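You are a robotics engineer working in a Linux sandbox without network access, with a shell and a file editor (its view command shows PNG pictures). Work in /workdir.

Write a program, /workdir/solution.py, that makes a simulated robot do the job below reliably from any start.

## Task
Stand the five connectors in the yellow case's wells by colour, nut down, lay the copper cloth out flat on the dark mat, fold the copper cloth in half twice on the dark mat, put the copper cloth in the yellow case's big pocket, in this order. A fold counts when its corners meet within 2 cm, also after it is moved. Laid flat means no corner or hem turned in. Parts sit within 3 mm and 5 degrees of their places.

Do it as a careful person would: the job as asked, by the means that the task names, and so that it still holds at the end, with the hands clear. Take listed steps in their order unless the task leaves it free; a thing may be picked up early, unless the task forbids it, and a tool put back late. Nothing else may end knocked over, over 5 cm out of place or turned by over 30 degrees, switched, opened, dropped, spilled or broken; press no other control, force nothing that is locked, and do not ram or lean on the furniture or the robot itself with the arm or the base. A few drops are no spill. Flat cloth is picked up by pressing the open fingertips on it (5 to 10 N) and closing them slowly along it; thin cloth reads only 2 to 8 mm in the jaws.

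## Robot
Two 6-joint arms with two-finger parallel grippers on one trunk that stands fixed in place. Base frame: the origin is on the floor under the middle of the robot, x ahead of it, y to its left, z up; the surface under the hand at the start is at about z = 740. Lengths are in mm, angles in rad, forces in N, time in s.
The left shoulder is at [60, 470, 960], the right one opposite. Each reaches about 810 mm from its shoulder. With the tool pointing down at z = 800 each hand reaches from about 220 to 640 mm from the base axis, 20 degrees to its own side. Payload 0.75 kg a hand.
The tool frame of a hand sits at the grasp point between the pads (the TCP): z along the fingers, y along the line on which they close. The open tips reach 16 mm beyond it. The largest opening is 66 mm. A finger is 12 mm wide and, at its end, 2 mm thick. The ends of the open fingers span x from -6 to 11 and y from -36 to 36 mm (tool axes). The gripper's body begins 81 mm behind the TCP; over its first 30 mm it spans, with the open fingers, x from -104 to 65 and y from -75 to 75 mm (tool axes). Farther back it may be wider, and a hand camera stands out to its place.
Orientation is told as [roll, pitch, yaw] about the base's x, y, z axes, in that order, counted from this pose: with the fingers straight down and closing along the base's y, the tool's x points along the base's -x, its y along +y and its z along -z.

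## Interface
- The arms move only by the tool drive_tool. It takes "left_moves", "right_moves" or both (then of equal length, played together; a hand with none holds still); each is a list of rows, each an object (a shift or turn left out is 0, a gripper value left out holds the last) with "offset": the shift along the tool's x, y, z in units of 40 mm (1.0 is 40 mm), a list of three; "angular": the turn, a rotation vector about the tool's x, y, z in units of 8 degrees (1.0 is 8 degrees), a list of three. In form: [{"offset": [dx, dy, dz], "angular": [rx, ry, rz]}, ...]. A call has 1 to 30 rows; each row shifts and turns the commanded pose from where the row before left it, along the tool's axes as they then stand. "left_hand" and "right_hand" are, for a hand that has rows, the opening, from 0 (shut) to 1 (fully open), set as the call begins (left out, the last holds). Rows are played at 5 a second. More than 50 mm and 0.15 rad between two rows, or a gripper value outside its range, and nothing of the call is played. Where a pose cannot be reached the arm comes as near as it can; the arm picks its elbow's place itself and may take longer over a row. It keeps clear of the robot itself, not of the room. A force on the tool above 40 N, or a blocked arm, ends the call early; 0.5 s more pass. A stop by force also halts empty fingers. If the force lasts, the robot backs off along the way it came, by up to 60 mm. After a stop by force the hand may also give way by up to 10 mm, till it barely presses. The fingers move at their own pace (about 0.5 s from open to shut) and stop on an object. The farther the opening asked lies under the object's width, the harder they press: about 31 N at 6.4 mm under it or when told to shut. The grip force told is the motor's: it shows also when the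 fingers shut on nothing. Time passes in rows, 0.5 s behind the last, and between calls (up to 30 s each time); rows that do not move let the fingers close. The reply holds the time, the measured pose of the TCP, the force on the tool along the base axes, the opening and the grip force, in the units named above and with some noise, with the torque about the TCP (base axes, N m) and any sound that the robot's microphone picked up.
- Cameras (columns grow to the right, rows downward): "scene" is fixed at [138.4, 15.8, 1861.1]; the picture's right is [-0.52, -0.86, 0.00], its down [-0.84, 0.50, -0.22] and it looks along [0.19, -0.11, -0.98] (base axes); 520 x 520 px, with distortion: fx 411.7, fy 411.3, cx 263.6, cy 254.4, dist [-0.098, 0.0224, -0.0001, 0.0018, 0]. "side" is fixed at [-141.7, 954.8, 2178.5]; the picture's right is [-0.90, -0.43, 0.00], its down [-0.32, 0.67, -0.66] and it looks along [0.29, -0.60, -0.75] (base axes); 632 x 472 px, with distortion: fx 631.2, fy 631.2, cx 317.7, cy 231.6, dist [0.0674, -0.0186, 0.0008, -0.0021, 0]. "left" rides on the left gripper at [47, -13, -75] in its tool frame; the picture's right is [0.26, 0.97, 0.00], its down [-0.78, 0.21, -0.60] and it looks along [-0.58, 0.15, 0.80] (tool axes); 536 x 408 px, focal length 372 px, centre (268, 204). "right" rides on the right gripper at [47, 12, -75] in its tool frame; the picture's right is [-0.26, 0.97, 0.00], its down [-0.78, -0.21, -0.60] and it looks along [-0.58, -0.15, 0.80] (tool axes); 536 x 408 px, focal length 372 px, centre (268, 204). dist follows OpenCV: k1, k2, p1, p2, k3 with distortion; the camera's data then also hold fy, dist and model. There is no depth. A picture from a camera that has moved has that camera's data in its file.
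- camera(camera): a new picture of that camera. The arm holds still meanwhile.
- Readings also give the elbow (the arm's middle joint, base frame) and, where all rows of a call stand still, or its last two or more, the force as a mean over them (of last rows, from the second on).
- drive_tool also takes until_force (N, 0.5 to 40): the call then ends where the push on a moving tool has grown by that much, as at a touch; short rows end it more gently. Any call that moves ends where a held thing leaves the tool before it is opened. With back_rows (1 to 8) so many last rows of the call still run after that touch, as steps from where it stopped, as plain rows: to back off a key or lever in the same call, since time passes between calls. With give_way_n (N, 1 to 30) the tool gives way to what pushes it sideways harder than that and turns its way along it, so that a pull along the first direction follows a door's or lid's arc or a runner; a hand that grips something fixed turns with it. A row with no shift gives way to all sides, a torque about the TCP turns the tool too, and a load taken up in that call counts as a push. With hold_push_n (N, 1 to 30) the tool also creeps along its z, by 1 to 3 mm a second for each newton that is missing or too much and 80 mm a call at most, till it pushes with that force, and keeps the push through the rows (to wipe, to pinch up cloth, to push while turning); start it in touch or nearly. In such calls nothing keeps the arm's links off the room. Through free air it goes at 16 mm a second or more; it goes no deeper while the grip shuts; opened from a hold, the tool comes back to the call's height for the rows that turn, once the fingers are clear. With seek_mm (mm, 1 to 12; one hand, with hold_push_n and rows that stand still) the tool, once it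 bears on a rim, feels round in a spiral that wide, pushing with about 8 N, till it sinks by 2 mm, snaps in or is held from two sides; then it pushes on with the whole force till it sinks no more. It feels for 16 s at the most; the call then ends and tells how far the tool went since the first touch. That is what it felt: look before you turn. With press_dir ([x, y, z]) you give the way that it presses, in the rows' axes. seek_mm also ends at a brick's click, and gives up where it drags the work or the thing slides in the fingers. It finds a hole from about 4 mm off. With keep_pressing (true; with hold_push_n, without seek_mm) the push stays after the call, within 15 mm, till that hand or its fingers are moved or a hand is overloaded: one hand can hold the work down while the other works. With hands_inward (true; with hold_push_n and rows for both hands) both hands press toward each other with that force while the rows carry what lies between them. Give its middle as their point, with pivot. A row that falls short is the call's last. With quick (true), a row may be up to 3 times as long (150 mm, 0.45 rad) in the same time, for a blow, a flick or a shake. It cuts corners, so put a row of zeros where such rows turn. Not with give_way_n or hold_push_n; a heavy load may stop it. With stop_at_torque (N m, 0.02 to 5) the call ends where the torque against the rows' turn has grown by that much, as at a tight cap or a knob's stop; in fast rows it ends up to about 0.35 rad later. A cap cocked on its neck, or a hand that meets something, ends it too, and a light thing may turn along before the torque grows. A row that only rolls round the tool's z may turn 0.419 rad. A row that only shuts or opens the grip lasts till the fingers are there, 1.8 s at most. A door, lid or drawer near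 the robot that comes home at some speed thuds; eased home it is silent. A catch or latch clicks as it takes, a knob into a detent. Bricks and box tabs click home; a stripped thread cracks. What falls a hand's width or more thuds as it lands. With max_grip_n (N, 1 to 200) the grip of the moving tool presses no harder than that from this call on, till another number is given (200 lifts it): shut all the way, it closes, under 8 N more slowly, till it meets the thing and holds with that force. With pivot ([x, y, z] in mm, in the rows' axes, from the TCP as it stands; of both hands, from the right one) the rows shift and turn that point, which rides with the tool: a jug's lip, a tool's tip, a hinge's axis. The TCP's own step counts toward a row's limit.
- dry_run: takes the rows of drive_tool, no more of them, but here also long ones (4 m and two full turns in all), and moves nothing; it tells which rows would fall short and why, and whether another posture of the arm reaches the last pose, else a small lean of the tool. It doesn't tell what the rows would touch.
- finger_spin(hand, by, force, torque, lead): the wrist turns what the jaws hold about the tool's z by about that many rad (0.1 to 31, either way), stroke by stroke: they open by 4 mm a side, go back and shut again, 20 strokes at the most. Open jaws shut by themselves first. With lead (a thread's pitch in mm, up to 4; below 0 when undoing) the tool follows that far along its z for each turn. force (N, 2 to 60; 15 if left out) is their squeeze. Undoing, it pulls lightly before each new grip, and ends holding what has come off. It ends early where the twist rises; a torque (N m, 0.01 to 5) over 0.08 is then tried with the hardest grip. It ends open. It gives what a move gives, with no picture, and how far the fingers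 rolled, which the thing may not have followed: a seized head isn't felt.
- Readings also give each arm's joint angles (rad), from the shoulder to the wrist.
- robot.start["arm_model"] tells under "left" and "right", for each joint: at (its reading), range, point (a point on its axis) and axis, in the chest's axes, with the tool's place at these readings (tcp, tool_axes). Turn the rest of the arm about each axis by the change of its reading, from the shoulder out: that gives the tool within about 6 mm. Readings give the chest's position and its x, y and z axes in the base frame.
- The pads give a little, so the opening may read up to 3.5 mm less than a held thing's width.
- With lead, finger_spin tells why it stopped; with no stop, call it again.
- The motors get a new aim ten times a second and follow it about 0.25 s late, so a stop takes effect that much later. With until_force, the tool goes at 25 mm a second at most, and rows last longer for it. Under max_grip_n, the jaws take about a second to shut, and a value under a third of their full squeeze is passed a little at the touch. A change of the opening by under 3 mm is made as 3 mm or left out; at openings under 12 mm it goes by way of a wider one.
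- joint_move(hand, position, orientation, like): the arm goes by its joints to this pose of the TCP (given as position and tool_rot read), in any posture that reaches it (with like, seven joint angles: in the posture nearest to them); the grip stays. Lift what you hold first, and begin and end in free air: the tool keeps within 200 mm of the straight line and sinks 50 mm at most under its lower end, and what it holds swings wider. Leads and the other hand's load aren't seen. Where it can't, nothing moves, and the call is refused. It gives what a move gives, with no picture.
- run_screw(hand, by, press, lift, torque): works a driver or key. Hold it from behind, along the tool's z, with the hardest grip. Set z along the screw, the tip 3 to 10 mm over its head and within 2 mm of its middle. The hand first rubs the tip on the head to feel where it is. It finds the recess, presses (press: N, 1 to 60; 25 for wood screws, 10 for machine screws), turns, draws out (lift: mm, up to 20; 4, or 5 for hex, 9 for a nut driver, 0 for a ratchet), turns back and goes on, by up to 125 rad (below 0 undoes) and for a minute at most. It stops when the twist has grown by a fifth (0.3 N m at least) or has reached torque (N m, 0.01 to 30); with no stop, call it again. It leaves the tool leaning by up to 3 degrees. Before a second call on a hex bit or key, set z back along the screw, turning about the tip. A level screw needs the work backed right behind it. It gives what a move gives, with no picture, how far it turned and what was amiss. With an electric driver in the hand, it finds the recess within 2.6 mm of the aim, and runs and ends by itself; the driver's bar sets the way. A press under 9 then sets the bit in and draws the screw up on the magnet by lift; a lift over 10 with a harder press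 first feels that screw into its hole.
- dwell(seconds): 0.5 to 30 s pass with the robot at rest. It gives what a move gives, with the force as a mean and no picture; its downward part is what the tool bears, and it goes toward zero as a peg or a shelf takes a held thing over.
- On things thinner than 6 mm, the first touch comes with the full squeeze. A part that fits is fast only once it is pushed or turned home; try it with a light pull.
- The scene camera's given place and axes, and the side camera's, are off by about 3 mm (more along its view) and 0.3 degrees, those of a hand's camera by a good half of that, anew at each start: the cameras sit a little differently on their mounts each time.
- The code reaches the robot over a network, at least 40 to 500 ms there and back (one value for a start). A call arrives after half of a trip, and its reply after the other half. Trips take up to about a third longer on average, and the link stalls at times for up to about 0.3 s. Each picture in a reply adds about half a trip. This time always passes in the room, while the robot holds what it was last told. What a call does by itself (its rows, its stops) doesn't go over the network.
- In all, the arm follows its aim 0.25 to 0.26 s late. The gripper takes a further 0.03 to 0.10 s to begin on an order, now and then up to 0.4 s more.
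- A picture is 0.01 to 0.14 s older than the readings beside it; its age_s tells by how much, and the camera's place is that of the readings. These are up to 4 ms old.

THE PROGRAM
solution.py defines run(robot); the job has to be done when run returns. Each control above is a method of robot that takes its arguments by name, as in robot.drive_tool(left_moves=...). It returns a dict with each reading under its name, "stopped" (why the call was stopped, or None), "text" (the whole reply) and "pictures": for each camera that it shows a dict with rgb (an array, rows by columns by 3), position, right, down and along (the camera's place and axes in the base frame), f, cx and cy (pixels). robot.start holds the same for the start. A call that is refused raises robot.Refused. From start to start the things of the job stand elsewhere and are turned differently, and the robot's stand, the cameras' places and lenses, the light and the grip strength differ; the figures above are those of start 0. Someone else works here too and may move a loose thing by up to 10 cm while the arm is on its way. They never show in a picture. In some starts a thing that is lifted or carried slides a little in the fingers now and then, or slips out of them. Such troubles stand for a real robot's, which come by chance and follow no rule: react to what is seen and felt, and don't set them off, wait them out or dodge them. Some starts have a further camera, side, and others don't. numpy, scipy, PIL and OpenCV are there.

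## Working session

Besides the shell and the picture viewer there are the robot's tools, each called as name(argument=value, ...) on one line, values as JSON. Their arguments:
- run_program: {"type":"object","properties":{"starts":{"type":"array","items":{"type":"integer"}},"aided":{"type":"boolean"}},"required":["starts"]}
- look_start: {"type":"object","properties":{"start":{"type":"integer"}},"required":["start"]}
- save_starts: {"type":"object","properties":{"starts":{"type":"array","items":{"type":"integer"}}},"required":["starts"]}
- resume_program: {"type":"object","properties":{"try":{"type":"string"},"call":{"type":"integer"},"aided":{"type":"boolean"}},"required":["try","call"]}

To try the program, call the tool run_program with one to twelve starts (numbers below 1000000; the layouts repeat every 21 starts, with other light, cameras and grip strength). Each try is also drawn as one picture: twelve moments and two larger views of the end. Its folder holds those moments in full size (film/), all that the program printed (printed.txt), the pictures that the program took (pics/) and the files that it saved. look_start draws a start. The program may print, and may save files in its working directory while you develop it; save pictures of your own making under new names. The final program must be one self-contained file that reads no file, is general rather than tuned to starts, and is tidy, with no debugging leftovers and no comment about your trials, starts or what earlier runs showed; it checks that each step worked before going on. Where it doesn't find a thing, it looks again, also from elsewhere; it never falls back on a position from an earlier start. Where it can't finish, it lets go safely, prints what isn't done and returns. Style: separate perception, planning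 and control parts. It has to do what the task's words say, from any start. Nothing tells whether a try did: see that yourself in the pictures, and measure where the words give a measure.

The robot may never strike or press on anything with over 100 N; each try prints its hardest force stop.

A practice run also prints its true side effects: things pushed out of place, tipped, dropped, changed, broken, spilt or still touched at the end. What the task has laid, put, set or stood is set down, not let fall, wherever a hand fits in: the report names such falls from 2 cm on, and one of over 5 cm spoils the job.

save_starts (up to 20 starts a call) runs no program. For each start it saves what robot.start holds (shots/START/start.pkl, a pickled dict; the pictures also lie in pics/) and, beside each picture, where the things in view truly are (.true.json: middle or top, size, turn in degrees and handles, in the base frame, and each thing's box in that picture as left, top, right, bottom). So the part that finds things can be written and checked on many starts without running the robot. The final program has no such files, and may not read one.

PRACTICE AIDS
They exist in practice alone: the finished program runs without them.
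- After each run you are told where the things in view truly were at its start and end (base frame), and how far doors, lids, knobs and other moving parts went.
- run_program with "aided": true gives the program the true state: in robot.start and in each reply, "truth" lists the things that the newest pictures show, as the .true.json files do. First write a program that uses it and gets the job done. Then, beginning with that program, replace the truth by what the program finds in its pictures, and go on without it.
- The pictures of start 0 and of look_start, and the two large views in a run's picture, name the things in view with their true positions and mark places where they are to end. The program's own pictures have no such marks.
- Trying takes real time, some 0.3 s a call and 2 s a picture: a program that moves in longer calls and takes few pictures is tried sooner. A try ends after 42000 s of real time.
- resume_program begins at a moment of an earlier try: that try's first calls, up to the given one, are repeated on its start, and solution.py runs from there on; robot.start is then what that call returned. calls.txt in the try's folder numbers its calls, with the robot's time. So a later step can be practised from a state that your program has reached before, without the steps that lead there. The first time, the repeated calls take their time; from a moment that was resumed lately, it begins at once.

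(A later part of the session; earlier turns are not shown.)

View /workdir/pics/a.png

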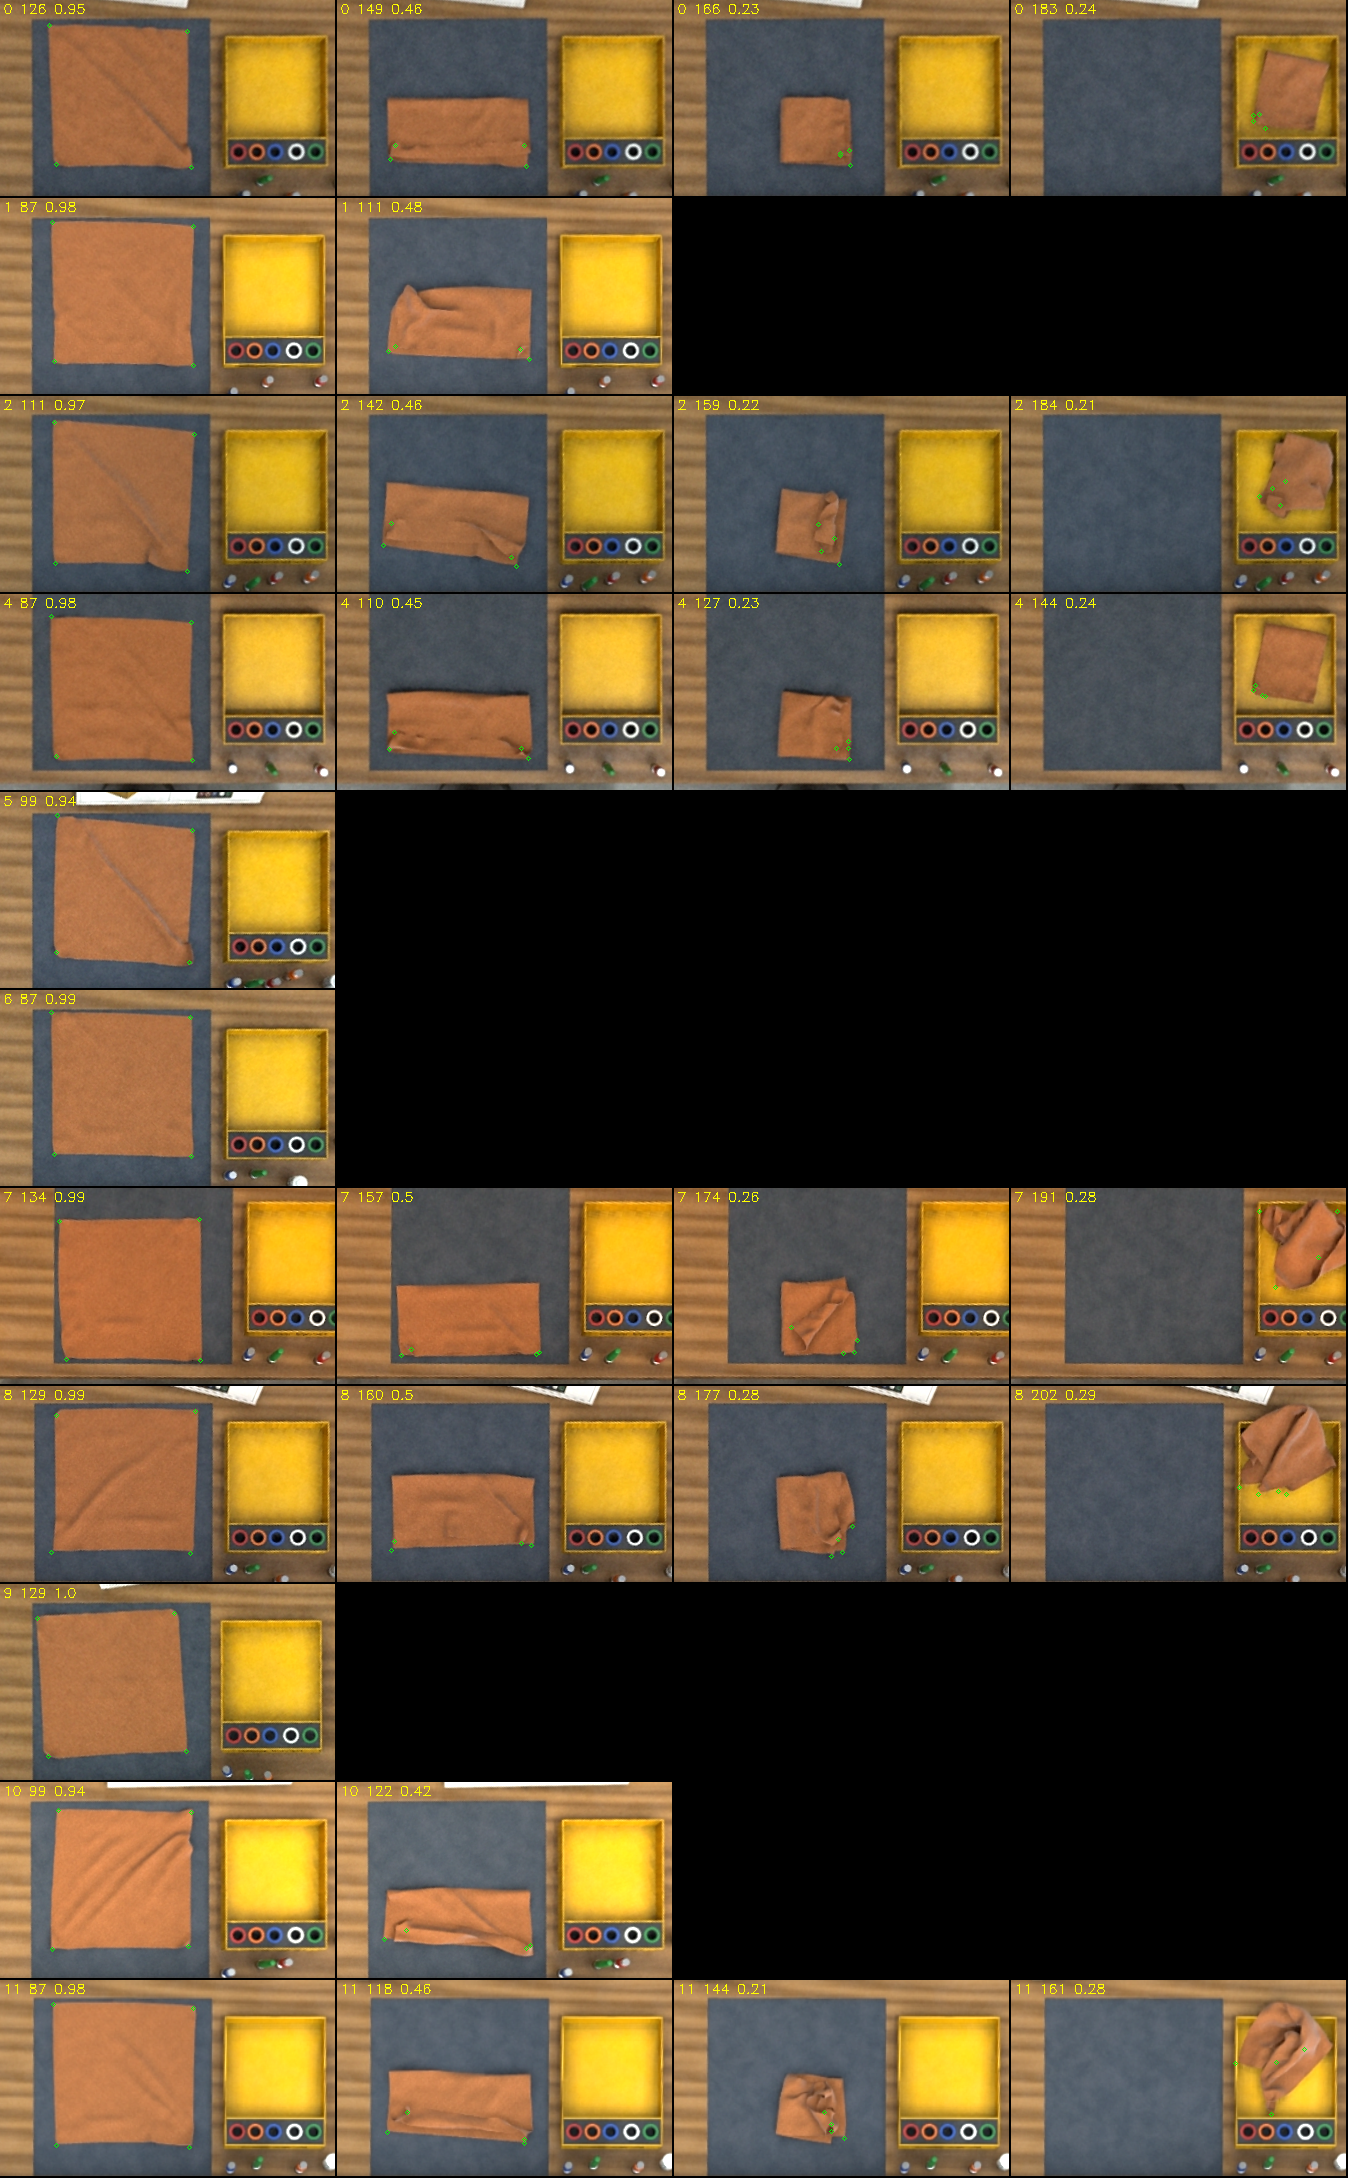

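```bash
cd /workdir; wc -l src/*.py dev/*.py; cat src/10_geometry.py src/20_vision.py
```

```text
   246 src/10_geometry.py
   396 src/20_vision.py
   172 src/30_connectors.py
   156 src/35_cloth.py
    96 src/40_planning.py
   134 src/50_control.py
    77 src/60_survey.py
   188 src/70_seating.py
   304 src/80_cloth.py
    31 dev/base0.py
    10 dev/build.py
    98 dev/c2.py
     8 dev/c3.py
    37 dev/c4.py
    42 dev/common.py
     5 dev/e1.py
    15 dev/e10.py
    11 dev/e11.py
    13 dev/e12.py
     9 dev/e13.py
    21 dev/e14.py
    15 dev/e15.py
    11 dev/e16.py
    28 dev/e2.py
    27 dev/e3.py
    60 dev/e4.py
    49 dev/e5.py
    26 dev/e6.py
     4 dev/e7.py
    13 dev/e8.py
    27 dev/e9.py
    58 dev/harness.py
    33 dev/lib.py
   294 dev/old_80_cloth.py
     9 dev/t1.py
    20 dev/t10.py
    14 dev/t11.py
    16 dev/t12.py
    12 dev/t13.py
     9 dev/t14.py
    16 dev/t15.py
    11 dev/t16.py
     4 dev/t17.py
     7 dev/t18.py
     5 dev/t19.py
    19 dev/t2.py
    11 dev/t20.py
    13 dev/t21.py
    51 dev/t22.py
    16 dev/t23.py
    18 dev/t3.py
    15 dev/t4.py
    35 dev/t5.py
    11 dev/t6.py
    11 dev/t7.py
    12 dev/t8.py
    21 dev/t9.py
    11 dev/tile.py
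    17 dev/u.py
    82 dev/vis0.py
  3180 total
"""Packs a range test kit: five connectors into their wells, then the copper cloth,
spread out and folded twice on the mat, into the big pocket.

Parts: geometry, perception, planning, control, and the job that ties them together.
Lengths are in mm, angles in rad. A pose is [x, y, z, yaw, lean_x, lean_y]: the place of
the TCP, the heading of the hand, and the way and angle by which the fingers lean.
"""
import itertools

import cv2
import numpy as np
from scipy import ndimage
from scipy.optimize import least_squares
from scipy.spatial.transform import Rotation

# ======================================================================================
# Geometry
# ======================================================================================

HANDS = ("left", "right")
UP = np.array([0.0, 0.0, 1.0])
FINGERS_DOWN = np.diag([-1.0, 1.0, -1.0])
TIP = 16.0
FULL_GAP = 66.0
DEG = np.pi / 180

TABLE_Z = 740.0
MAT_Z = 742.0
MAT_HALF = 205.0
CASE_HALF = np.array([145.0, 113.0])
CASE_RIM_Z = 774.0
POCKET_MIDDLE = np.array([30.5, 0.0])
POCKET_HALF = np.array([111.5, 110.0])
POCKET_Z = 744.0
RING_Z = 772.7
RING_OUTER = 17.5
RING_INNER = 12.3
WELL_FLOOR_Z = 750.0
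CLOTH_SIDE = 320.0
WELLS = {"green": (-113.1, -87.05), "white": (-113.1, -43.95), "blue": (-113.1, 3.1),
         "orange": (-113.1, 44.15), "red": (-113.1, 85.15)}
SQUARE = np.array([[-1.0, -1.0], [1.0, -1.0], [1.0, 1.0], [-1.0, 1.0]])


def norm(v):
    return np.linalg.norm(v, axis=-1)


def unit(v):
    v = np.asarray(v, float)
    return v / np.maximum(norm(v), 1e-9)[..., None]


def wrap(angle, period=2 * np.pi):
    return (angle + period / 2) % period - period / 2


def heading(v):
    return np.arctan2(v[1], v[0])


def way(angle):
    return np.array([np.cos(angle), np.sin(angle)])


def left_of(v):
    return np.stack([-v[..., 1], v[..., 0]], -1)


def at_height(xy, z):
    xy = np.asarray(xy, float)[..., :2]
    return np.concatenate([xy, np.broadcast_to(z, xy.shape[:-1])[..., None]], -1)


def placed(place, points):
    """Points of a thing that stands at place = [x, y, yaw], in the base frame."""
    c, s = way(place[2])
    out = np.array(points, float)
    out[..., :2] = out[..., :2] @ np.array([[c, s], [-s, c]]) + place[:2]
    return out


def unplaced(place, points):
    c, s = way(place[2])
    return (np.asarray(points, float)[..., :2] - place[:2]) @ np.array([[c, -s], [s, c]])


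def turn(rotvec):
    return cv2.Rodrigues(np.asarray(rotvec, float))[0]


def rotvec_of(matrix):
    return Rotation.from_matrix(matrix).as_rotvec()


def frame(rotation, origin):
    out = np.eye(4)
    out[:3, :3], out[:3, 3] = rotation, origin
    return out


def twist(x):
    return frame(turn(x[:3]), x[3:6])


def moved(transform, points):
    return np.asarray(points, float) @ transform[:3, :3].T + transform[:3, 3]


def pose(xy, z, yaw=0.0, lean=(0.0, 0.0)):
    return np.array([xy[0], xy[1], z, yaw, lean[0], lean[1]], float)


def raised(p, dz):
    return p + np.array([0, 0, dz, 0, 0, 0])


def frame_of(p):
    return frame(turn([p[5], -p[4], 0.0]) @ turn(p[3] * UP) @ FINGERS_DOWN, p[:3])


def pose_of(transform, near_yaw):
    fingers = transform[:3, 2]
    lean = unit(fingers[:2]) * np.arccos(np.clip(-fingers[2], -1, 1))
    upright = turn([-lean[1], lean[0], 0.0]) @ transform[:3, :3]
    yaw = near_yaw + wrap(heading(-upright[:2, 0]) - near_yaw)
    return pose(transform[:2, 3], transform[2, 3], yaw, lean)


def by_tips(p):
    """The pose that puts the fingertips, not the TCP, at the place of p."""
    return np.r_[p[:3] - TIP * frame_of(p)[:3, 2], p[3:]]


def support_z(xy, mat, case):
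    """The height of what a small thing would rest on there."""
    on_case = unplaced(case, xy)
    if (np.abs(on_case - POCKET_MIDDLE) < POCKET_HALF).all():
        return POCKET_Z
    if (np.abs(on_case) < CASE_HALF).all():
        return RING_Z
    return MAT_Z if (np.abs(unplaced(mat, xy)) < MAT_HALF).all() else TABLE_Z


def most_lean_ahead(tips, yaw):
    """How far the fingers may lean along x there before the gripper nears the robot's plate."""
    return (tips[0] - 244 - 13 * abs(np.sin(yaw)) + 0.6 * max(0.0, tips[2] - 765)) / 103


class Setback(Exception):
    """A step did not work out; the job looks again and decides how to go on."""


class Arm:
    """Kinematics of one arm, and the errors by which it differs from its readings.

    errors: six joint offsets, a shift of the shoulder, a twist of the camera on its mount.
    """

    JOINTS = [0, 1, 3, 4, 5, 6]
    ERROR_SPREAD = np.array([0.03, 0.02, 0.02, 0.06, 0.04, 0.06, 8, 8, 6,
                             0.004, 0.004, 0.004, 2, 2, 2])

    def __init__(self, model, chest):
        def pick(key):
            return np.array(model[key], float)[self.JOINTS]

        self.zero, self.limits = pick("at"), pick("range")
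        self.axes, self.points = unit(pick("axis")), pick("point") + chest
        axes = Rotation.from_matrix(np.array(model["tool_axes"]).T).as_matrix()
        self.tool = frame(axes, np.array(model["tcp"]) + chest)
        self.shoulder = self.points[1]
        self.hand_length = norm(self.points[4] - self.tool[:3, 3])
        self.span = norm(self.points[2] - self.points[1]) + norm(self.points[4] - self.points[2])
        self.roll_sign = np.sign(self.axes[5] @ self.tool[:3, 2])
        self.errors = np.zeros(15)

    def chain(self, q):
        """Tool frame at the joint angles q, and the joints' axes and points there."""
        rotation, shift = np.eye(3), np.zeros(3)
        axes, points = np.empty((6, 3)), np.empty((6, 3))
        for j in range(6):
            axes[j], points[j] = rotation @ self.axes[j], rotation @ self.points[j] + shift
            rotation = rotation @ turn(self.axes[j] * (q[j] - self.zero[j]))
            shift = points[j] - rotation @ self.points[j]
        return frame(rotation, shift) @ self.tool, axes, points

    def correction(self, q, errors=None):
        """Takes a frame on the hand from where it is read to where it truly is."""
        errors = self.errors if errors is None else errors
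        out = self.chain(q + errors[:6])[0] @ np.linalg.inv(self.chain(q)[0])
        out[:3, 3] += errors[6:9]
        return out

    def true_camera(self, q, read_frame, errors=None):
        errors = self.errors if errors is None else errors
        return self.correction(q, errors) @ read_frame @ twist(errors[9:])

    def bearing(self, xy):
        return heading(np.asarray(xy)[:2] - self.shoulder[:2])

    def joints_for(self, p, margin=0.06):
        """Joint readings at which the tool truly has the pose p; None if out of reach."""
        goal = frame_of(p)
        goal[:3, 3] -= self.errors[6:9]
        wrist = goal[:3, 3] - self.hand_length * goal[:3, 2]
        if norm(wrist - self.shoulder) > self.span - 40 * margin - 1:
            return None
        bearing = self.bearing(wrist)
        q = np.array([bearing * self.axes[0, 2], 0.1, 1.7, 0.0, 1.2,
                      wrap(bearing - p[3]) * self.roll_sign])
        for _ in range(40):
            now, axes, points = self.chain(q)
            miss = np.r_[(goal[:3, 3] - now[:3, 3]) / 300, rotvec_of(goal[:3, :3] @ now[:3, :3].T)]
            if norm(miss) < 2e-4:
                q = q - self.errors[:6]
                inside = (q > self.limits[:, 0] + margin) & (q < self.limits[:, 1] - margin)
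                return q if inside.all() and q[4] > 0.12 else None
            jacobian = np.vstack([np.cross(axes, now[:3, 3] - points).T / 300, axes.T])
            step = np.linalg.solve(jacobian.T @ jacobian + 1e-5 * np.eye(6), jacobian.T @ miss)
            q = q + step * min(1.0, 0.5 / np.abs(step).max())
        return None

    def slack(self, p):
        """How much farther the arm could stretch in that pose."""
        return self.span - norm(moved(frame_of(p), -self.hand_length * UP) - self.errors[6:9] - self.shoulder)

    def takes(self, p):
        """Whether the arm has the pose with room to spare, and keeps off the robot's own plate."""
        tips = moved(frame_of(p), TIP * UP)
        return self.slack(p) > 14 and p[4] <= most_lean_ahead(tips, p[3]) + 1e-6 and self.joints_for(p) is not None

    def reaching(self, xy, z, yaw, lean=(0.0, 0.0)):
        """A pose with the fingertips there, as near to that yaw and lean as the arm allows."""
        bearing = self.bearing(xy)
        for share in (1.0, 0.8, 0.5, 0.0):
            turned = bearing + share * (yaw - bearing)
            for more in np.arange(0, 1.35, 0.03):
                leaning = share * np.asarray(lean) + more * way(bearing)
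                leaning[0] = min(leaning[0], most_lean_ahead(at_height(xy, z), turned))
                p = by_tips(pose(xy, z, turned, leaning))
                if self.takes(p):
                    return p
                if self.slack(p) > 110:
                    break
        raise Setback("a place is out of reach")


# ======================================================================================
# Perception: pictures, colours and the landmarks (mat and case)
# ======================================================================================

SLATE, WOOD, YELLOW, RED, ORANGE, BLUE, GREEN, COPPER, WHITE, DARK, UNSEEN = range(11)
SLATE_CHROMA = (-0.10, -0.10)
# What the labels look like, as log(red / green) and log(green / blue).
SAMPLES = [(SLATE, SLATE_CHROMA), (WOOD, (0.27, 0.42)), (COPPER, (0.50, 0.48)),
           (YELLOW, (0.24, 1.25)), (YELLOW, (0.22, 1.9)), (RED, (1.30, 0.05)), (RED, (1.35, 0.6)),
           (ORANGE, (0.78, 0.95)), (ORANGE, (0.8, 1.4)), (ORANGE, (0.85, 2.0)),
           (BLUE, (-0.70, -0.70)), (BLUE, (-0.35, -0.62)), (GREEN, (-0.95, 0.55)), (GREEN, (-0.6, 1.0))]
LEAST_CONTRAST = 0.15
COLOUR = {"green": GREEN, "white": WHITE, "blue": BLUE, "orange": ORANGE, "red": RED}


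def any_of(*labels):
    return sum(1 << k for k in labels)


def none_of(*labels):
    return any_of(*range(UNSEEN)) & ~any_of(*labels)


class View:
    """A picture with its camera. tone is the colour cast and the mat's brightness in it."""

    def __init__(self, picture, tone=None):
        self.rgb = picture["rgb"].astype(np.float32)
        self.logs = np.log(cv2.GaussianBlur(self.rgb, (0, 0), 0.7) + 4)
        self.focal = np.array([picture["f"], picture.get("fy", picture["f"])])
        self.centre = np.array([picture["cx"], picture["cy"]]) - 0.5
        self.lens = np.array(picture.get("dist", np.zeros(5)), float)
        axes = np.array([picture["right"], picture["down"], picture["along"]]).T
        self.read_frame = frame(Rotation.from_matrix(axes).as_matrix(), picture["position"])
        self.frame = self.read_frame
        self.joints = self.tool = None
        self.set_tone((0.0, 0.0, 65.0) if tone is None else tone)

    def set_tone(self, tone):
        self.tone = tone
        logs = self.logs
        self.chroma = logs[..., :2] - logs[..., 1:] - np.float32(tone[:2])
        self.light = (np.exp(logs.max(-1)) - 4) / np.float32(tone[2])
        a, b = self.chroma[..., 0], self.chroma[..., 1]
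        nearest = np.argmin([(a - p) ** 2 + (b - q) ** 2 for _, (p, q) in SAMPLES], 0)
        labels = np.array([label for label, _ in SAMPLES], np.uint8)[nearest]
        labels[(labels == SLATE) & (self.light > 1.6)] = WHITE
        labels[self.light < np.where(np.isin(labels, (RED, BLUE, GREEN)), 0.35, 0.56)] = DARK
        self.labels = labels

    @property
    def eye(self):
        return self.frame[:3, 3]

    def project(self, points, camera=None):
        camera = self.frame if camera is None else camera
        local = (np.asarray(points, float) - camera[:3, 3]) @ camera[:3, :3]
        flat = np.clip(local[..., :2] / np.maximum(local[..., 2:], 1e-3), -3, 3)
        if self.lens.any():
            k1, k2, p1, p2, k3 = self.lens
            x, y = flat[..., 0], flat[..., 1]
            r = np.minimum(x * x + y * y, 1.2)
            gain = 1 + r * (k1 + r * (k2 + r * k3))
            flat = np.stack([x * gain + 2 * p1 * x * y + p2 * (r + 2 * x * x),
                             y * gain + 2 * p2 * x * y + p1 * (r + 2 * y * y)], -1)
        return flat * self.focal + self.centre

    def rays(self, pixels):
        flat = (np.asarray(pixels, float) - self.centre) / self.focal
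        if self.lens.any() and flat.size:
            flat = cv2.undistortPoints(flat.reshape(-1, 1, 2), np.eye(3), self.lens).reshape(flat.shape)
        return at_height(flat, 1.0) @ self.frame[:3, :3].T

    def on_plane(self, pixels, z):
        rays = self.rays(pixels)
        return self.eye + rays * ((z - self.eye[2]) / np.minimum(rays[..., 2:], -1e-3))

    def pick(self, image, pixels, outside):
        """Values of an image of this view at the nearest pixels."""
        rows, columns = image.shape[:2]
        x, y = np.rint(pixels[..., 0]).astype(int), np.rint(pixels[..., 1]).astype(int)
        values = image[np.clip(y, 0, rows - 1), np.clip(x, 0, columns - 1)]
        values[(x < 0) | (x >= columns) | (y < 0) | (y >= rows)] = outside
        return values

    def shows(self, pixels, label_sets):
        return (label_sets >> self.pick(self.labels, pixels, UNSEEN).astype(int)) & 1 > 0

    def contrast(self, pixels, others):
        return norm(self.pick(self.logs, pixels, 0) - self.pick(self.logs, others, 0))

    def sample(self, image, pixels):
        return cv2.remap(image, pixels.astype(np.float32), None, cv2.INTER_LINEAR,
                         borderMode=cv2.BORDER_REPLICATE)

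    def tone_on(self, mat):
        """Colour cast and brightness as the mat shows them; None if too little of it shows."""
        grid = np.mgrid[-170:171:10, -170:171:10].reshape(2, -1).T
        pixels = self.project(at_height(placed(mat, grid), MAT_Z))
        pixels = pixels[self.shows(pixels, any_of(SLATE))]
        if len(pixels) < 150:
            return None
        cast = np.median(self.pick(self.chroma, pixels, 0), 0) - SLATE_CHROMA + self.tone[:2]
        return (*cast, np.percentile(self.pick(self.light, pixels, 0), 65) * self.tone[2])


class Outline:
    """Points on edges, with the ways outward and along, and the colours on either side."""

    def __init__(self, points, outward, along, inside, outside, rim=False):
        self.points, self.outward, self.along = points, outward, along
        self.inside, self.outside, self.rim = (np.broadcast_to(part, len(points))
                                               for part in (inside, outside, rim))

    @staticmethod
    def level(points, outward, *sides):
        return Outline(points, at_height(outward, 0.0), at_height(left_of(outward), 0.0), *sides)

    @staticmethod
    def box(half, z, count, *sides):
        along = np.linspace(0.04, 0.96, count)[:, None]
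        corners = SQUARE * half
        ends = list(zip(corners, np.roll(corners, -1, 0)))
        points = np.vstack([a + along * (b - a) for a, b in ends])
        outward = np.repeat([-left_of(unit(b - a)) for a, b in ends], count, 0)
        return Outline.level(at_height(points, z), outward, *sides)

    @staticmethod
    def circle(middle, radius, z, count, *sides):
        outward = way(np.arange(count) * 2 * np.pi / count).T
        return Outline.level(at_height(np.array(middle) + radius * outward, z), outward, *sides)

    def parts(self):
        return self.points, self.outward, self.along, self.inside, self.outside, self.rim

    def __add__(self, other):
        return Outline(*(np.concatenate(pair) for pair in zip(self.parts(), other.parts())))

    def __getitem__(self, which):
        return Outline(*(part[which] for part in self.parts()))

    def moved(self, transform):
        rotation = transform[:3, :3].T
        return Outline(moved(transform, self.points), self.outward @ rotation, self.along @ rotation,
                       *self.parts()[3:])

    def at(self, place):
        return self.moved(twist(np.r_[0, 0, place[2], place[:2], 0]))

    def usable(self, view):
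        """False where a rim's own wall shows behind it, or a point lies behind the camera."""
        to_eye = view.eye - self.points
        facing = (to_eye * self.outward).sum(1) > -5
        return ~(self.rim & facing) & (to_eye @ view.frame[:3, 2] < -20)

    def in_view(self, view, camera=None):
        """Pixels of the points, and the outward normals in the picture."""
        pixels = view.project(self.points, camera)
        along = view.project(self.points + self.along, camera) - pixels
        outward = view.project(self.points + self.outward, camera) - pixels
        normals = left_of(unit(along))
        return pixels, normals * np.sign((normals * outward).sum(1))[:, None]

    def find(self, view, reach, camera=None):
        """Searches across each edge. Gives which were found, their pixels and their normals."""
        pixels, normals = self.in_view(view, camera)
        steps = np.arange(-reach - 3, reach + 3.01, 0.5)
        line = pixels[:, None] + steps[None, :, None] * normals[:, None]
        colours = view.sample(view.rgb, line)
        slope = np.pad(norm(colours[:, 2:] - colours[:, :-2]), ((0, 0), (1, 1)))
        fits = np.pad(view.shows(line, self.inside[:, None])[:, :-10]
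                      & view.shows(line, self.outside[:, None])[:, 10:], ((0, 0), (5, 5)))
        nearest = steps[np.where(fits, np.abs(steps), np.inf).argmin(1)]
        peak = np.where(fits & (np.abs(steps - nearest[:, None]) < 4), slope, -1).argmax(1)
        window = np.clip(peak, 3, len(steps) - 4)[:, None] + np.arange(-3, 4)
        weights = np.take_along_axis(slope, window, 1)
        weights = np.maximum(weights - 0.3 * weights[:, 3:4], 0) + 1e-9
        shift = (weights * steps[window]).sum(1) / weights.sum(1)
        pixels = pixels + shift[:, None] * normals
        sharp = view.contrast(pixels - 2 * normals, pixels + 2 * normals) > LEAST_CONTRAST
        return fits.any(1) & sharp & self.usable(view), pixels, normals

    def agreeing(self, view):
        """Which of the points lie on an edge with their colours."""
        found, pixels, _ = self.find(view, 3)
        return found & (norm(pixels - view.project(self.points)) < 1.6)

    def shares(self, view, shifts, width):
        """For each shift, the share of points that then have their colours width mm to either side."""
        inner, outer = (view.project(self.points + side * self.outward + shifts[:, None])
                        for side in (-width, width))
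        fits = view.shows(inner, self.inside) & view.shows(outer, self.outside)
        return (fits & (view.contrast(inner, outer) > 1.5 * LEAST_CONTRAST) & self.usable(view)).mean(1)

    def best_shift(self, view, reach, step):
        """The level shift under which most points find their colours, and their share."""
        shifts = at_height(np.mgrid[-reach:reach + 0.1:step, -reach:reach + 0.1:step].reshape(2, -1).T, 0.0)
        shares = self.shares(view, shifts, step)
        return shifts[(shares - 1e-4 * norm(shifts)).argmax()], shares.max()


def case_outline():
    outline = Outline.box(CASE_HALF, CASE_RIM_Z, 30, any_of(YELLOW), any_of(WOOD, SLATE), True)
    for name, middle in WELLS.items():
        ring, foam = any_of(COLOUR[name]), any_of(SLATE, DARK)
        outline += Outline.circle(middle, RING_OUTER, RING_Z, 20, ring, foam)
        outline += Outline.circle(middle, RING_INNER, RING_Z, 12, foam, ring)
    return outline


MAT_OUTLINE = Outline.box(MAT_HALF, MAT_Z, 40, any_of(SLATE), any_of(WOOD))
CASE_OUTLINE = case_outline()


def fit_outline(view, model, start, spread, reaches):
    """Fits x so that model(x) = (outline, camera frame) lies on the picture's edges.

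    Gives x and the matches (which points, their pixels, their normals), or None.
    """
    x = np.array(start, float)
    for reach in reaches:
        outline, camera = model(x)
        found, pixels, normals = outline.find(view, reach, camera)
        if found.sum() < 15:
            return None
        slack = reach / 5

        def misses(y):
            outline, camera = model(y)
            off = view.project(outline.points[found], camera) - pixels[found]
            off = (off * normals[found]).sum(1) / slack
            return np.r_[0.5 * np.sign(off) * np.sqrt(np.log1p(off ** 2)), (y - start) / spread]

        x = least_squares(misses, x, x_scale=spread, max_nfev=15).x
    return x, (found, pixels[found], normals[found])


def best_camera_turn(view, outline, reach):
    """The turn of the camera, within reach, under which most of the outline finds its colours."""
    outline = outline[outline.usable(view)]
    pixels, normals = outline.in_view(view)
    rays = [view.rays(pixels + side * 5 * normals) for side in (-1, 1)]
    tilts = np.arange(-reach, reach + 1e-6, 0.9 * DEG)
    best, best_score = np.zeros(3), -np.inf
    for rotvec in itertools.product(tilts, tilts, np.linspace(-reach, reach, 5) * 0.6):
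        camera = view.frame @ frame(turn(rotvec), np.zeros(3))
        inner, outer = (view.project(view.eye + 100 * r, camera) for r in rays)
        score = (view.shows(inner, outline.inside) & view.shows(outer, outline.outside)).sum()
        if score - 40 * norm(rotvec) > best_score:
            best, best_score = np.array(rotvec), score - 40 * norm(rotvec)
    return best


def match_landmarks(view, outline, doubt):
    """Finds the landmarks' edges in a picture whose camera is known to within doubt (rad)."""
    start = np.r_[best_camera_turn(view, outline, doubt), 0, 0, 0]
    spread = np.array([0.05, 0.05, 0.05, 10, 10, 10])
    fit = fit_outline(view, lambda x: (outline, view.frame @ twist(x)), start, spread,
                      (20, 10, 5, 3))
    return fit and fit[1]


class Plan:
    """A grid of square cells on the table, for maps seen from above."""

    def __init__(self, low, high, cell):
        self.low, self.cell = np.array(low, float), cell
        xs, ys = (np.arange(a, b, cell) for a, b in zip(low, high))
        self.xy = np.stack(np.meshgrid(xs, ys), -1)
        self.shape = self.xy.shape[:2]

    def to_cells(self, xy):
        return (np.asarray(xy, float)[..., :2] - self.low) / self.cell

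    def to_xy(self, cells):
        return np.asarray(cells, float) * self.cell + self.low

    def holds(self, xy):
        cells = self.to_cells(xy)
        return ((cells >= 0) & (cells <= np.array(self.shape[::-1]) - 1)).all(-1)

    def labels(self, view, z):
        return view.pick(view.labels, view.project(at_height(self.xy, z)), UNSEEN)


BENCH = Plan((100, -850), (900, 750), 5.0)


def best_place(layers, yaws):
    """Where a pattern fits the bench best. Each layer is (map, points, weight)."""
    best, best_score, radius = None, -np.inf, 70
    for yaw in yaws:
        score = np.zeros(BENCH.shape, np.float32)
        for image, points, weight in layers:
            cells = np.rint(placed(np.r_[0, 0, yaw], points) / BENCH.cell).astype(int) + radius
            kernel = np.zeros((2 * radius + 1,) * 2, np.float32)
            np.add.at(kernel, (cells[:, 1], cells[:, 0]), weight / len(points))
            score += cv2.filter2D(image.astype(np.float32), -1, kernel, borderType=cv2.BORDER_CONSTANT)
        if score.max() > best_score:
            best, best_score = np.r_[BENCH.xy.reshape(-1, 2)[score.argmax()], yaw], score.max()
    return best, best_score


def filled_box(half, middle=(0, 0)):
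    return np.mgrid[-half[0]:half[0]:5, -half[1]:half[1]:5].reshape(2, -1).T + 2.5 + middle


def refine_place(view, outline, place, reaches=(6, 4, 2.5)):
    fit = fit_outline(view, lambda x: (outline.at(x), view.frame), place,
                      np.array([20, 20, 0.1]), reaches)
    return fit and fit[0]


def find_mat(view):
    labels = BENCH.labels(view, MAT_Z)
    border = Outline.box(MAT_HALF + 8, MAT_Z, 80, 0, 0).points[:, :2]
    inner = filled_box((MAT_HALF, MAT_HALF))
    place, score = best_place([(labels == SLATE, inner, 1.0), (labels == WOOD, inner, -3.0),
                               (labels == WOOD, border, 1.0)], np.arange(-45, 45, 3) * DEG)
    return refine_place(view, MAT_OUTLINE, place) if score > 0.8 else None


def find_case(view):
    labels = BENCH.labels(view, RING_Z)
    layers = [(labels == YELLOW, filled_box(POCKET_HALF, POCKET_MIDDLE), 1.0),
              (labels == WOOD, filled_box(CASE_HALF), -2.0),
              (labels == YELLOW, filled_box((25, 105), (-113, 0)), -0.5)]
    for name, middle in WELLS.items():
        ring = Outline.circle(middle, 15, 0, 16, 0, 0).points[:, :2]
        layers.append((labels == COLOUR[name], ring, 0.15))
    place, score = best_place(layers, np.arange(-180, 180, 6) * DEG)
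    return refine_place(view, CASE_OUTLINE, place) if score > 0.5 else None


def case_near(view, guess):
    """The case's place from a close look at its wells; None if it isn't near the guess."""
    shift, _ = CASE_OUTLINE.at(guess).best_shift(view, 12, 1.5)
    fit = fit_outline(view, lambda x: (CASE_OUTLINE.at(x), view.frame), guess + shift,
                      np.array([20, 20, 0.03]), (10, 5, 3))
    if fit and (CASE_OUTLINE.at(fit[0]).agreeing(view) & ~CASE_OUTLINE.rim).sum() >= 16:
        return fit[0]
    return None


class Survey:
    """Fits the arms' errors, the scene camera's and the landmarks' places to all pictures."""

    def __init__(self, arms, mat, case):
        self.arms, self.mat, self.case = arms, mat, case
        self.scene_twist = np.zeros(6)
        self.records = []

    def outline(self, mat=None, case=None):
        return (MAT_OUTLINE.at(self.mat if mat is None else mat)
                + CASE_OUTLINE.at(self.case if case is None else case))

    def add(self, camera, view, doubt):
        matches = match_landmarks(view, self.outline(), doubt)
        if matches:
            self.records.append((camera, view, matches))
        return bool(matches)

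    def solve(self):
        spread = np.r_[Arm.ERROR_SPREAD, Arm.ERROR_SPREAD, 0.005, 0.005, 0.005, 3, 3, 6,
                       [300, 300, 1] * 2]
        prior = np.r_[np.zeros(36), self.mat, self.case]
        now = np.r_[self.arms["left"].errors, self.arms["right"].errors, self.scene_twist,
                    self.mat, self.case]
        own = {"left": np.arange(15), "right": np.arange(15, 30), "scene": np.arange(30, 36)}

        def misses(record, x):
            camera, view, (found, pixels, normals) = record
            if camera == "scene":
                where = view.read_frame @ twist(x[own[camera]])
            else:
                where = self.arms[camera].true_camera(view.joints, view.read_frame, x[own[camera]])
            points = np.vstack([placed(x[36:39], MAT_OUTLINE.points), placed(x[39:], CASE_OUTLINE.points)])
            return ((view.project(points[found], where) - pixels) * normals).sum(1)

        for slack in (8.0, 3.0, 1.0, 1.0):
            normal, gradient = np.eye(42), (now - prior) / spread
            for record in self.records:
                miss = misses(record, now)
                free = np.r_[own[record[0]], 36:42]
                jacobian = np.zeros((len(miss), 42))
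                for k in free:
                    jacobian[:, k] = (misses(record, now + 1e-4 * spread * np.eye(42)[k]) - miss) / 1e-4
                weights = 0.2 / (1 + (miss / slack) ** 2)
                normal += jacobian.T @ (weights[:, None] * jacobian)
                gradient += jacobian.T @ (weights * miss)
            now = now - spread * np.linalg.solve(normal, gradient)
        self.arms["left"].errors, self.arms["right"].errors = now[:15], now[15:30]
        self.scene_twist, self.mat, self.case = now[30:36], now[36:39], now[39:]
        return [float(np.median(np.abs(misses(record, now)))) for record in self.records]
```

```bash
cd /workdir; cat src/50_control.py src/60_survey.py
```

```text
# ======================================================================================
# Control: the robot's calls, in true poses
# ======================================================================================

OUT_OF_REACH = "out of reach"


class Rig:
    """Moves the hands and takes pictures, with the arms' errors taken out."""

    MAX_ROWS = 30

    def __init__(self, robot):
        self.robot = robot
        self.readings = {key: value for key, value in robot.start.items() if key != "pictures"}
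        chest = np.array(self.readings["chest position"])
        self.arms = {hand: Arm(self.readings["arm_model"][hand], chest) for hand in HANDS}
        self.aims = {hand: self.read_frame(hand) for hand in HANDS}
        self.tones = {}
        self.scene_twist = np.zeros(6)

    def call(self, control, **arguments):
        reply = getattr(self.robot, control)(**arguments)
        self.readings.update({key: value for key, value in reply.items() if key != "pictures"})
        return reply

    def joints(self, hand):
        return np.array(self.readings[hand + "_joint angles"])[Arm.JOINTS]

    def read_frame(self, hand):
        rotation = Rotation.from_euler("xyz", self.readings[hand + "_tool_rot"]).as_matrix()
        return frame(rotation @ FINGERS_DOWN, self.readings[hand + "_position"])

    def tool(self, hand):
        return self.arms[hand].correction(self.joints(hand)) @ self.read_frame(hand)

    def pose(self, hand):
        tool = self.tool(hand)
        return pose_of(tool, self.arms[hand].bearing(tool[:3, 3]) - self.joints(hand)[5] * self.arms[hand].roll_sign)

    def lag(self, hand):
        """The twist from where the hand was told to be to where it is."""
        step = np.linalg.inv(self.aims[hand]) @ self.read_frame(hand)
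        return np.r_[rotvec_of(step[:3, :3]), step[:3, 3]]

    def gap(self, hand):
        return self.readings[hand + "_finger_gap"]

    def force(self, hand):
        return np.array(self.readings[hand + "_wrist_force"])

    def look(self, camera):
        view = View(self.call("camera", camera=camera)["pictures"][camera], self.tones.get(camera))
        if camera in HANDS:
            view.joints, view.tool, view.gap = self.joints(camera), self.tool(camera), self.gap(camera)
            view.frame = self.arms[camera].true_camera(view.joints, view.read_frame)
        else:
            view.frame = view.read_frame @ twist(self.scene_twist)
        return view

    def rows(self, hand, poses, start, longest=1.0):
        """Rows that lead from the read frame start through the true poses."""
        arm, q, rows = self.arms[hand], self.joints(hand), []
        for p in poses:
            solved = arm.joints_for(p, 0.0)
            q = q if solved is None else solved
            goal = np.linalg.inv(arm.correction(q)) @ frame_of(p)
            step = np.linalg.inv(start) @ goal
            shift, rotvec = step[:3, 3], rotvec_of(step[:3, :3])
            shift = shift * min(1.0, longest * 49 / max(norm(shift), 1e-9))
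            rotvec = rotvec * min(1.0, longest * 0.148 / max(norm(rotvec), 1e-9))
            rows.append(np.r_[rotvec, shift])
            start = start @ twist(rows[-1])
        return rows

    @staticmethod
    def moves(rows):
        return {hand + "_moves": [{"offset": (s[3:] / 40).tolist(), "angular": (s[:3] / (8 * DEG)).tolist()}
                                  for s in steps] for hand, steps in rows.items()}

    def drive(self, rows, gaps=None, **options):
        """Plays rows (hand: list of twists in the tool's axes). Gives why it stopped, or None."""
        count = len(next(iter(rows.values())))
        for first in range(0, count, self.MAX_ROWS):
            part = {hand: steps[first:first + self.MAX_ROWS] for hand, steps in rows.items()}
            arguments = self.moves(part)
            if first == 0:
                arguments.update({hand + "_hand": float(gap / FULL_GAP) for hand, gap in (gaps or {}).items()})
            reply = self.call("drive_tool", **arguments, **options)
            stopped = reply["stopped"] or (OUT_OF_REACH if OUT_OF_REACH in reply["text"] else None)
            for hand, steps in part.items():
                for step in steps:
                    self.aims[hand] = self.aims[hand] @ twist(step)
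                if stopped or "hold_push_n" in options or norm(self.lag(hand)[3:]) > 25:
                    self.aims[hand] = self.read_frame(hand)
            if stopped:
                return stopped
        return None

    def glide(self, paths, pace=35.0, gaps=None, rest=0, heed=0.2, **options):
        """Leads the hands through their poses (hand: list of poses), pace mm a row.

        heed: the share of the joints' present lag that the way makes up for.
        """
        paths = {hand: [self.pose(hand), *path] for hand, path in paths.items()}
        legs = {hand: list(zip(path, path[1:])) for hand, path in paths.items()}
        poses = {hand: [] for hand in paths}
        for leg in zip(*legs.values()):
            count = max(max(norm(b[:3] - a[:3]) / pace, norm(b[3:] - a[3:]) / min(0.125, pace / 150))
                        for a, b in leg)
            count = max(1, int(np.ceil(count - 0.2)))
            for hand, (a, b) in zip(paths, leg):
                poses[hand] += [a + (b - a) * (k + 1) / count for k in range(count)]
        for hand in paths:
            self.aims[hand] = self.aims[hand] @ twist(heed * self.lag(hand))
        rows = {hand: self.rows(hand, poses[hand], self.aims[hand]) + [np.zeros(6)] * rest
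                for hand in paths}
        return self.drive(rows, gaps, **options)

    def descend(self, goals, heights, **options):
        """Comes down on the goals (hand: pose) by way of these heights above them.

        The joints keep turning one way, so their lag is steady and each step can make up for it.
        """
        for height in heights:
            stopped = self.glide({hand: [raised(goal, height)] for hand, goal in goals.items()},
                                 pace=5, heed=0.75, **options)
            if stopped:
                raise Setback("the way down is blocked")

    def still(self, hands, count, gaps=None, **options):
        return self.drive({hand: [np.zeros(6)] * count for hand in hands}, gaps, **options)


# ======================================================================================
# The job
# ======================================================================================

PARK = {"left": pose((170, 690), 1020, 0.6), "right": pose((170, -690), 1020, -0.6)}

# Places from which the hands look at the landmarks: offset, height, yaw, lean (degrees).
SURVEY_VIEWS = {
    "right": [("case", (-170, 0), 1030, 0, (0, 0)), ("case", (-120, 0), 880, 0, (0, 0)),
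              ("case", (-100, 60), 900, -55, (0, 0)), ("case", (-60, -20), 960, 10, (-22, 0)),
              ("case", (-110, -70), 900, 65, (0, 0)), ("mat", (-130, -200), 1000, 45, (0, 0)),
              ("mat", (-110, -60), 900, 130, (10, 15)), ("mat", (-60, -70), 940, 55, (12, 16)),
              ("mat", (60, -120), 890, -40, (20, 15))],
    "left": [("mat", (-160, 140), 1030, -40, (0, 0)), ("mat", (-100, 200), 900, 0, (0, 0)),
             ("mat", (60, 170), 870, 5, (22, -12)), ("mat", (-60, 50), 950, -80, (10, -20)),
             ("mat", (-120, -30), 890, -90, (12, -30)), ("mat", (-110, 130), 890, -140, (0, 0)),
             ("mat", (-130, 150), 880, 100, (0, 0))],
}


class Job:
    def __init__(self, robot):
        self.rig = Rig(robot)
        self.mat = self.case = None
        self.touch = np.array([2.0, 2.0])

    def park(self, *hands):
        rig = self.rig
        paths = {}
        for hand in hands:
            now = rig.pose(hand)
            if norm(now[:3] - PARK[hand][:3]) > 40:
                clear = now if now[2] > 900 else rig.arms[hand].reaching(now[:2], 890, now[3], now[4:])
                paths[hand] = [clear, PARK[hand]]
        if paths:
            rig.glide(paths, pace=45)

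    def find_landmarks(self):
        """Finds the mat and the case again, with the hands out of the scene camera's way."""
        self.park(*HANDS)
        scene = self.rig.look("scene")
        mat, case = find_mat(scene), find_case(scene)
        if mat is not None and norm(mat[:2] - self.mat[:2]) > 4:
            self.mat = mat
        if case is not None:
            self.case = case
        return scene

    def survey(self):
        """Finds the mat and the case, and measures each arm's errors against them."""
        rig = self.rig
        self.park(*HANDS)
        scene = rig.look("scene")
        self.mat = find_mat(scene)
        rig.tones["scene"] = scene.tone_on(self.mat)
        scene.set_tone(rig.tones["scene"])
        self.case = find_case(scene)
        survey = Survey(rig.arms, self.mat, self.case)
        survey.add("scene", scene, 0.9 * DEG)
        for hand in HANDS:
            for count, (landmark, offset, z, yaw, lean) in enumerate(SURVEY_VIEWS[hand]):
                goal = pose(getattr(survey, landmark)[:2] + offset, z, yaw * DEG, np.array(lean) * DEG)
                if rig.arms[hand].joints_for(goal) is None:
                    print("unreachable", hand, count)
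                    continue
                rig.glide({hand: [goal]}, pace=45, rest=1)
                view = rig.look(hand)
                tone = None if hand in rig.tones else view.tone_on(survey.mat)
                if tone:
                    rig.tones[hand] = tone
                    view.set_tone(tone)
                if survey.add(hand, view, (9 if count == 0 else 2.7) * DEG):
                    survey.solve()
            self.park(hand)
        self.mat, self.case, rig.scene_twist = survey.mat, survey.case, survey.scene_twist
```

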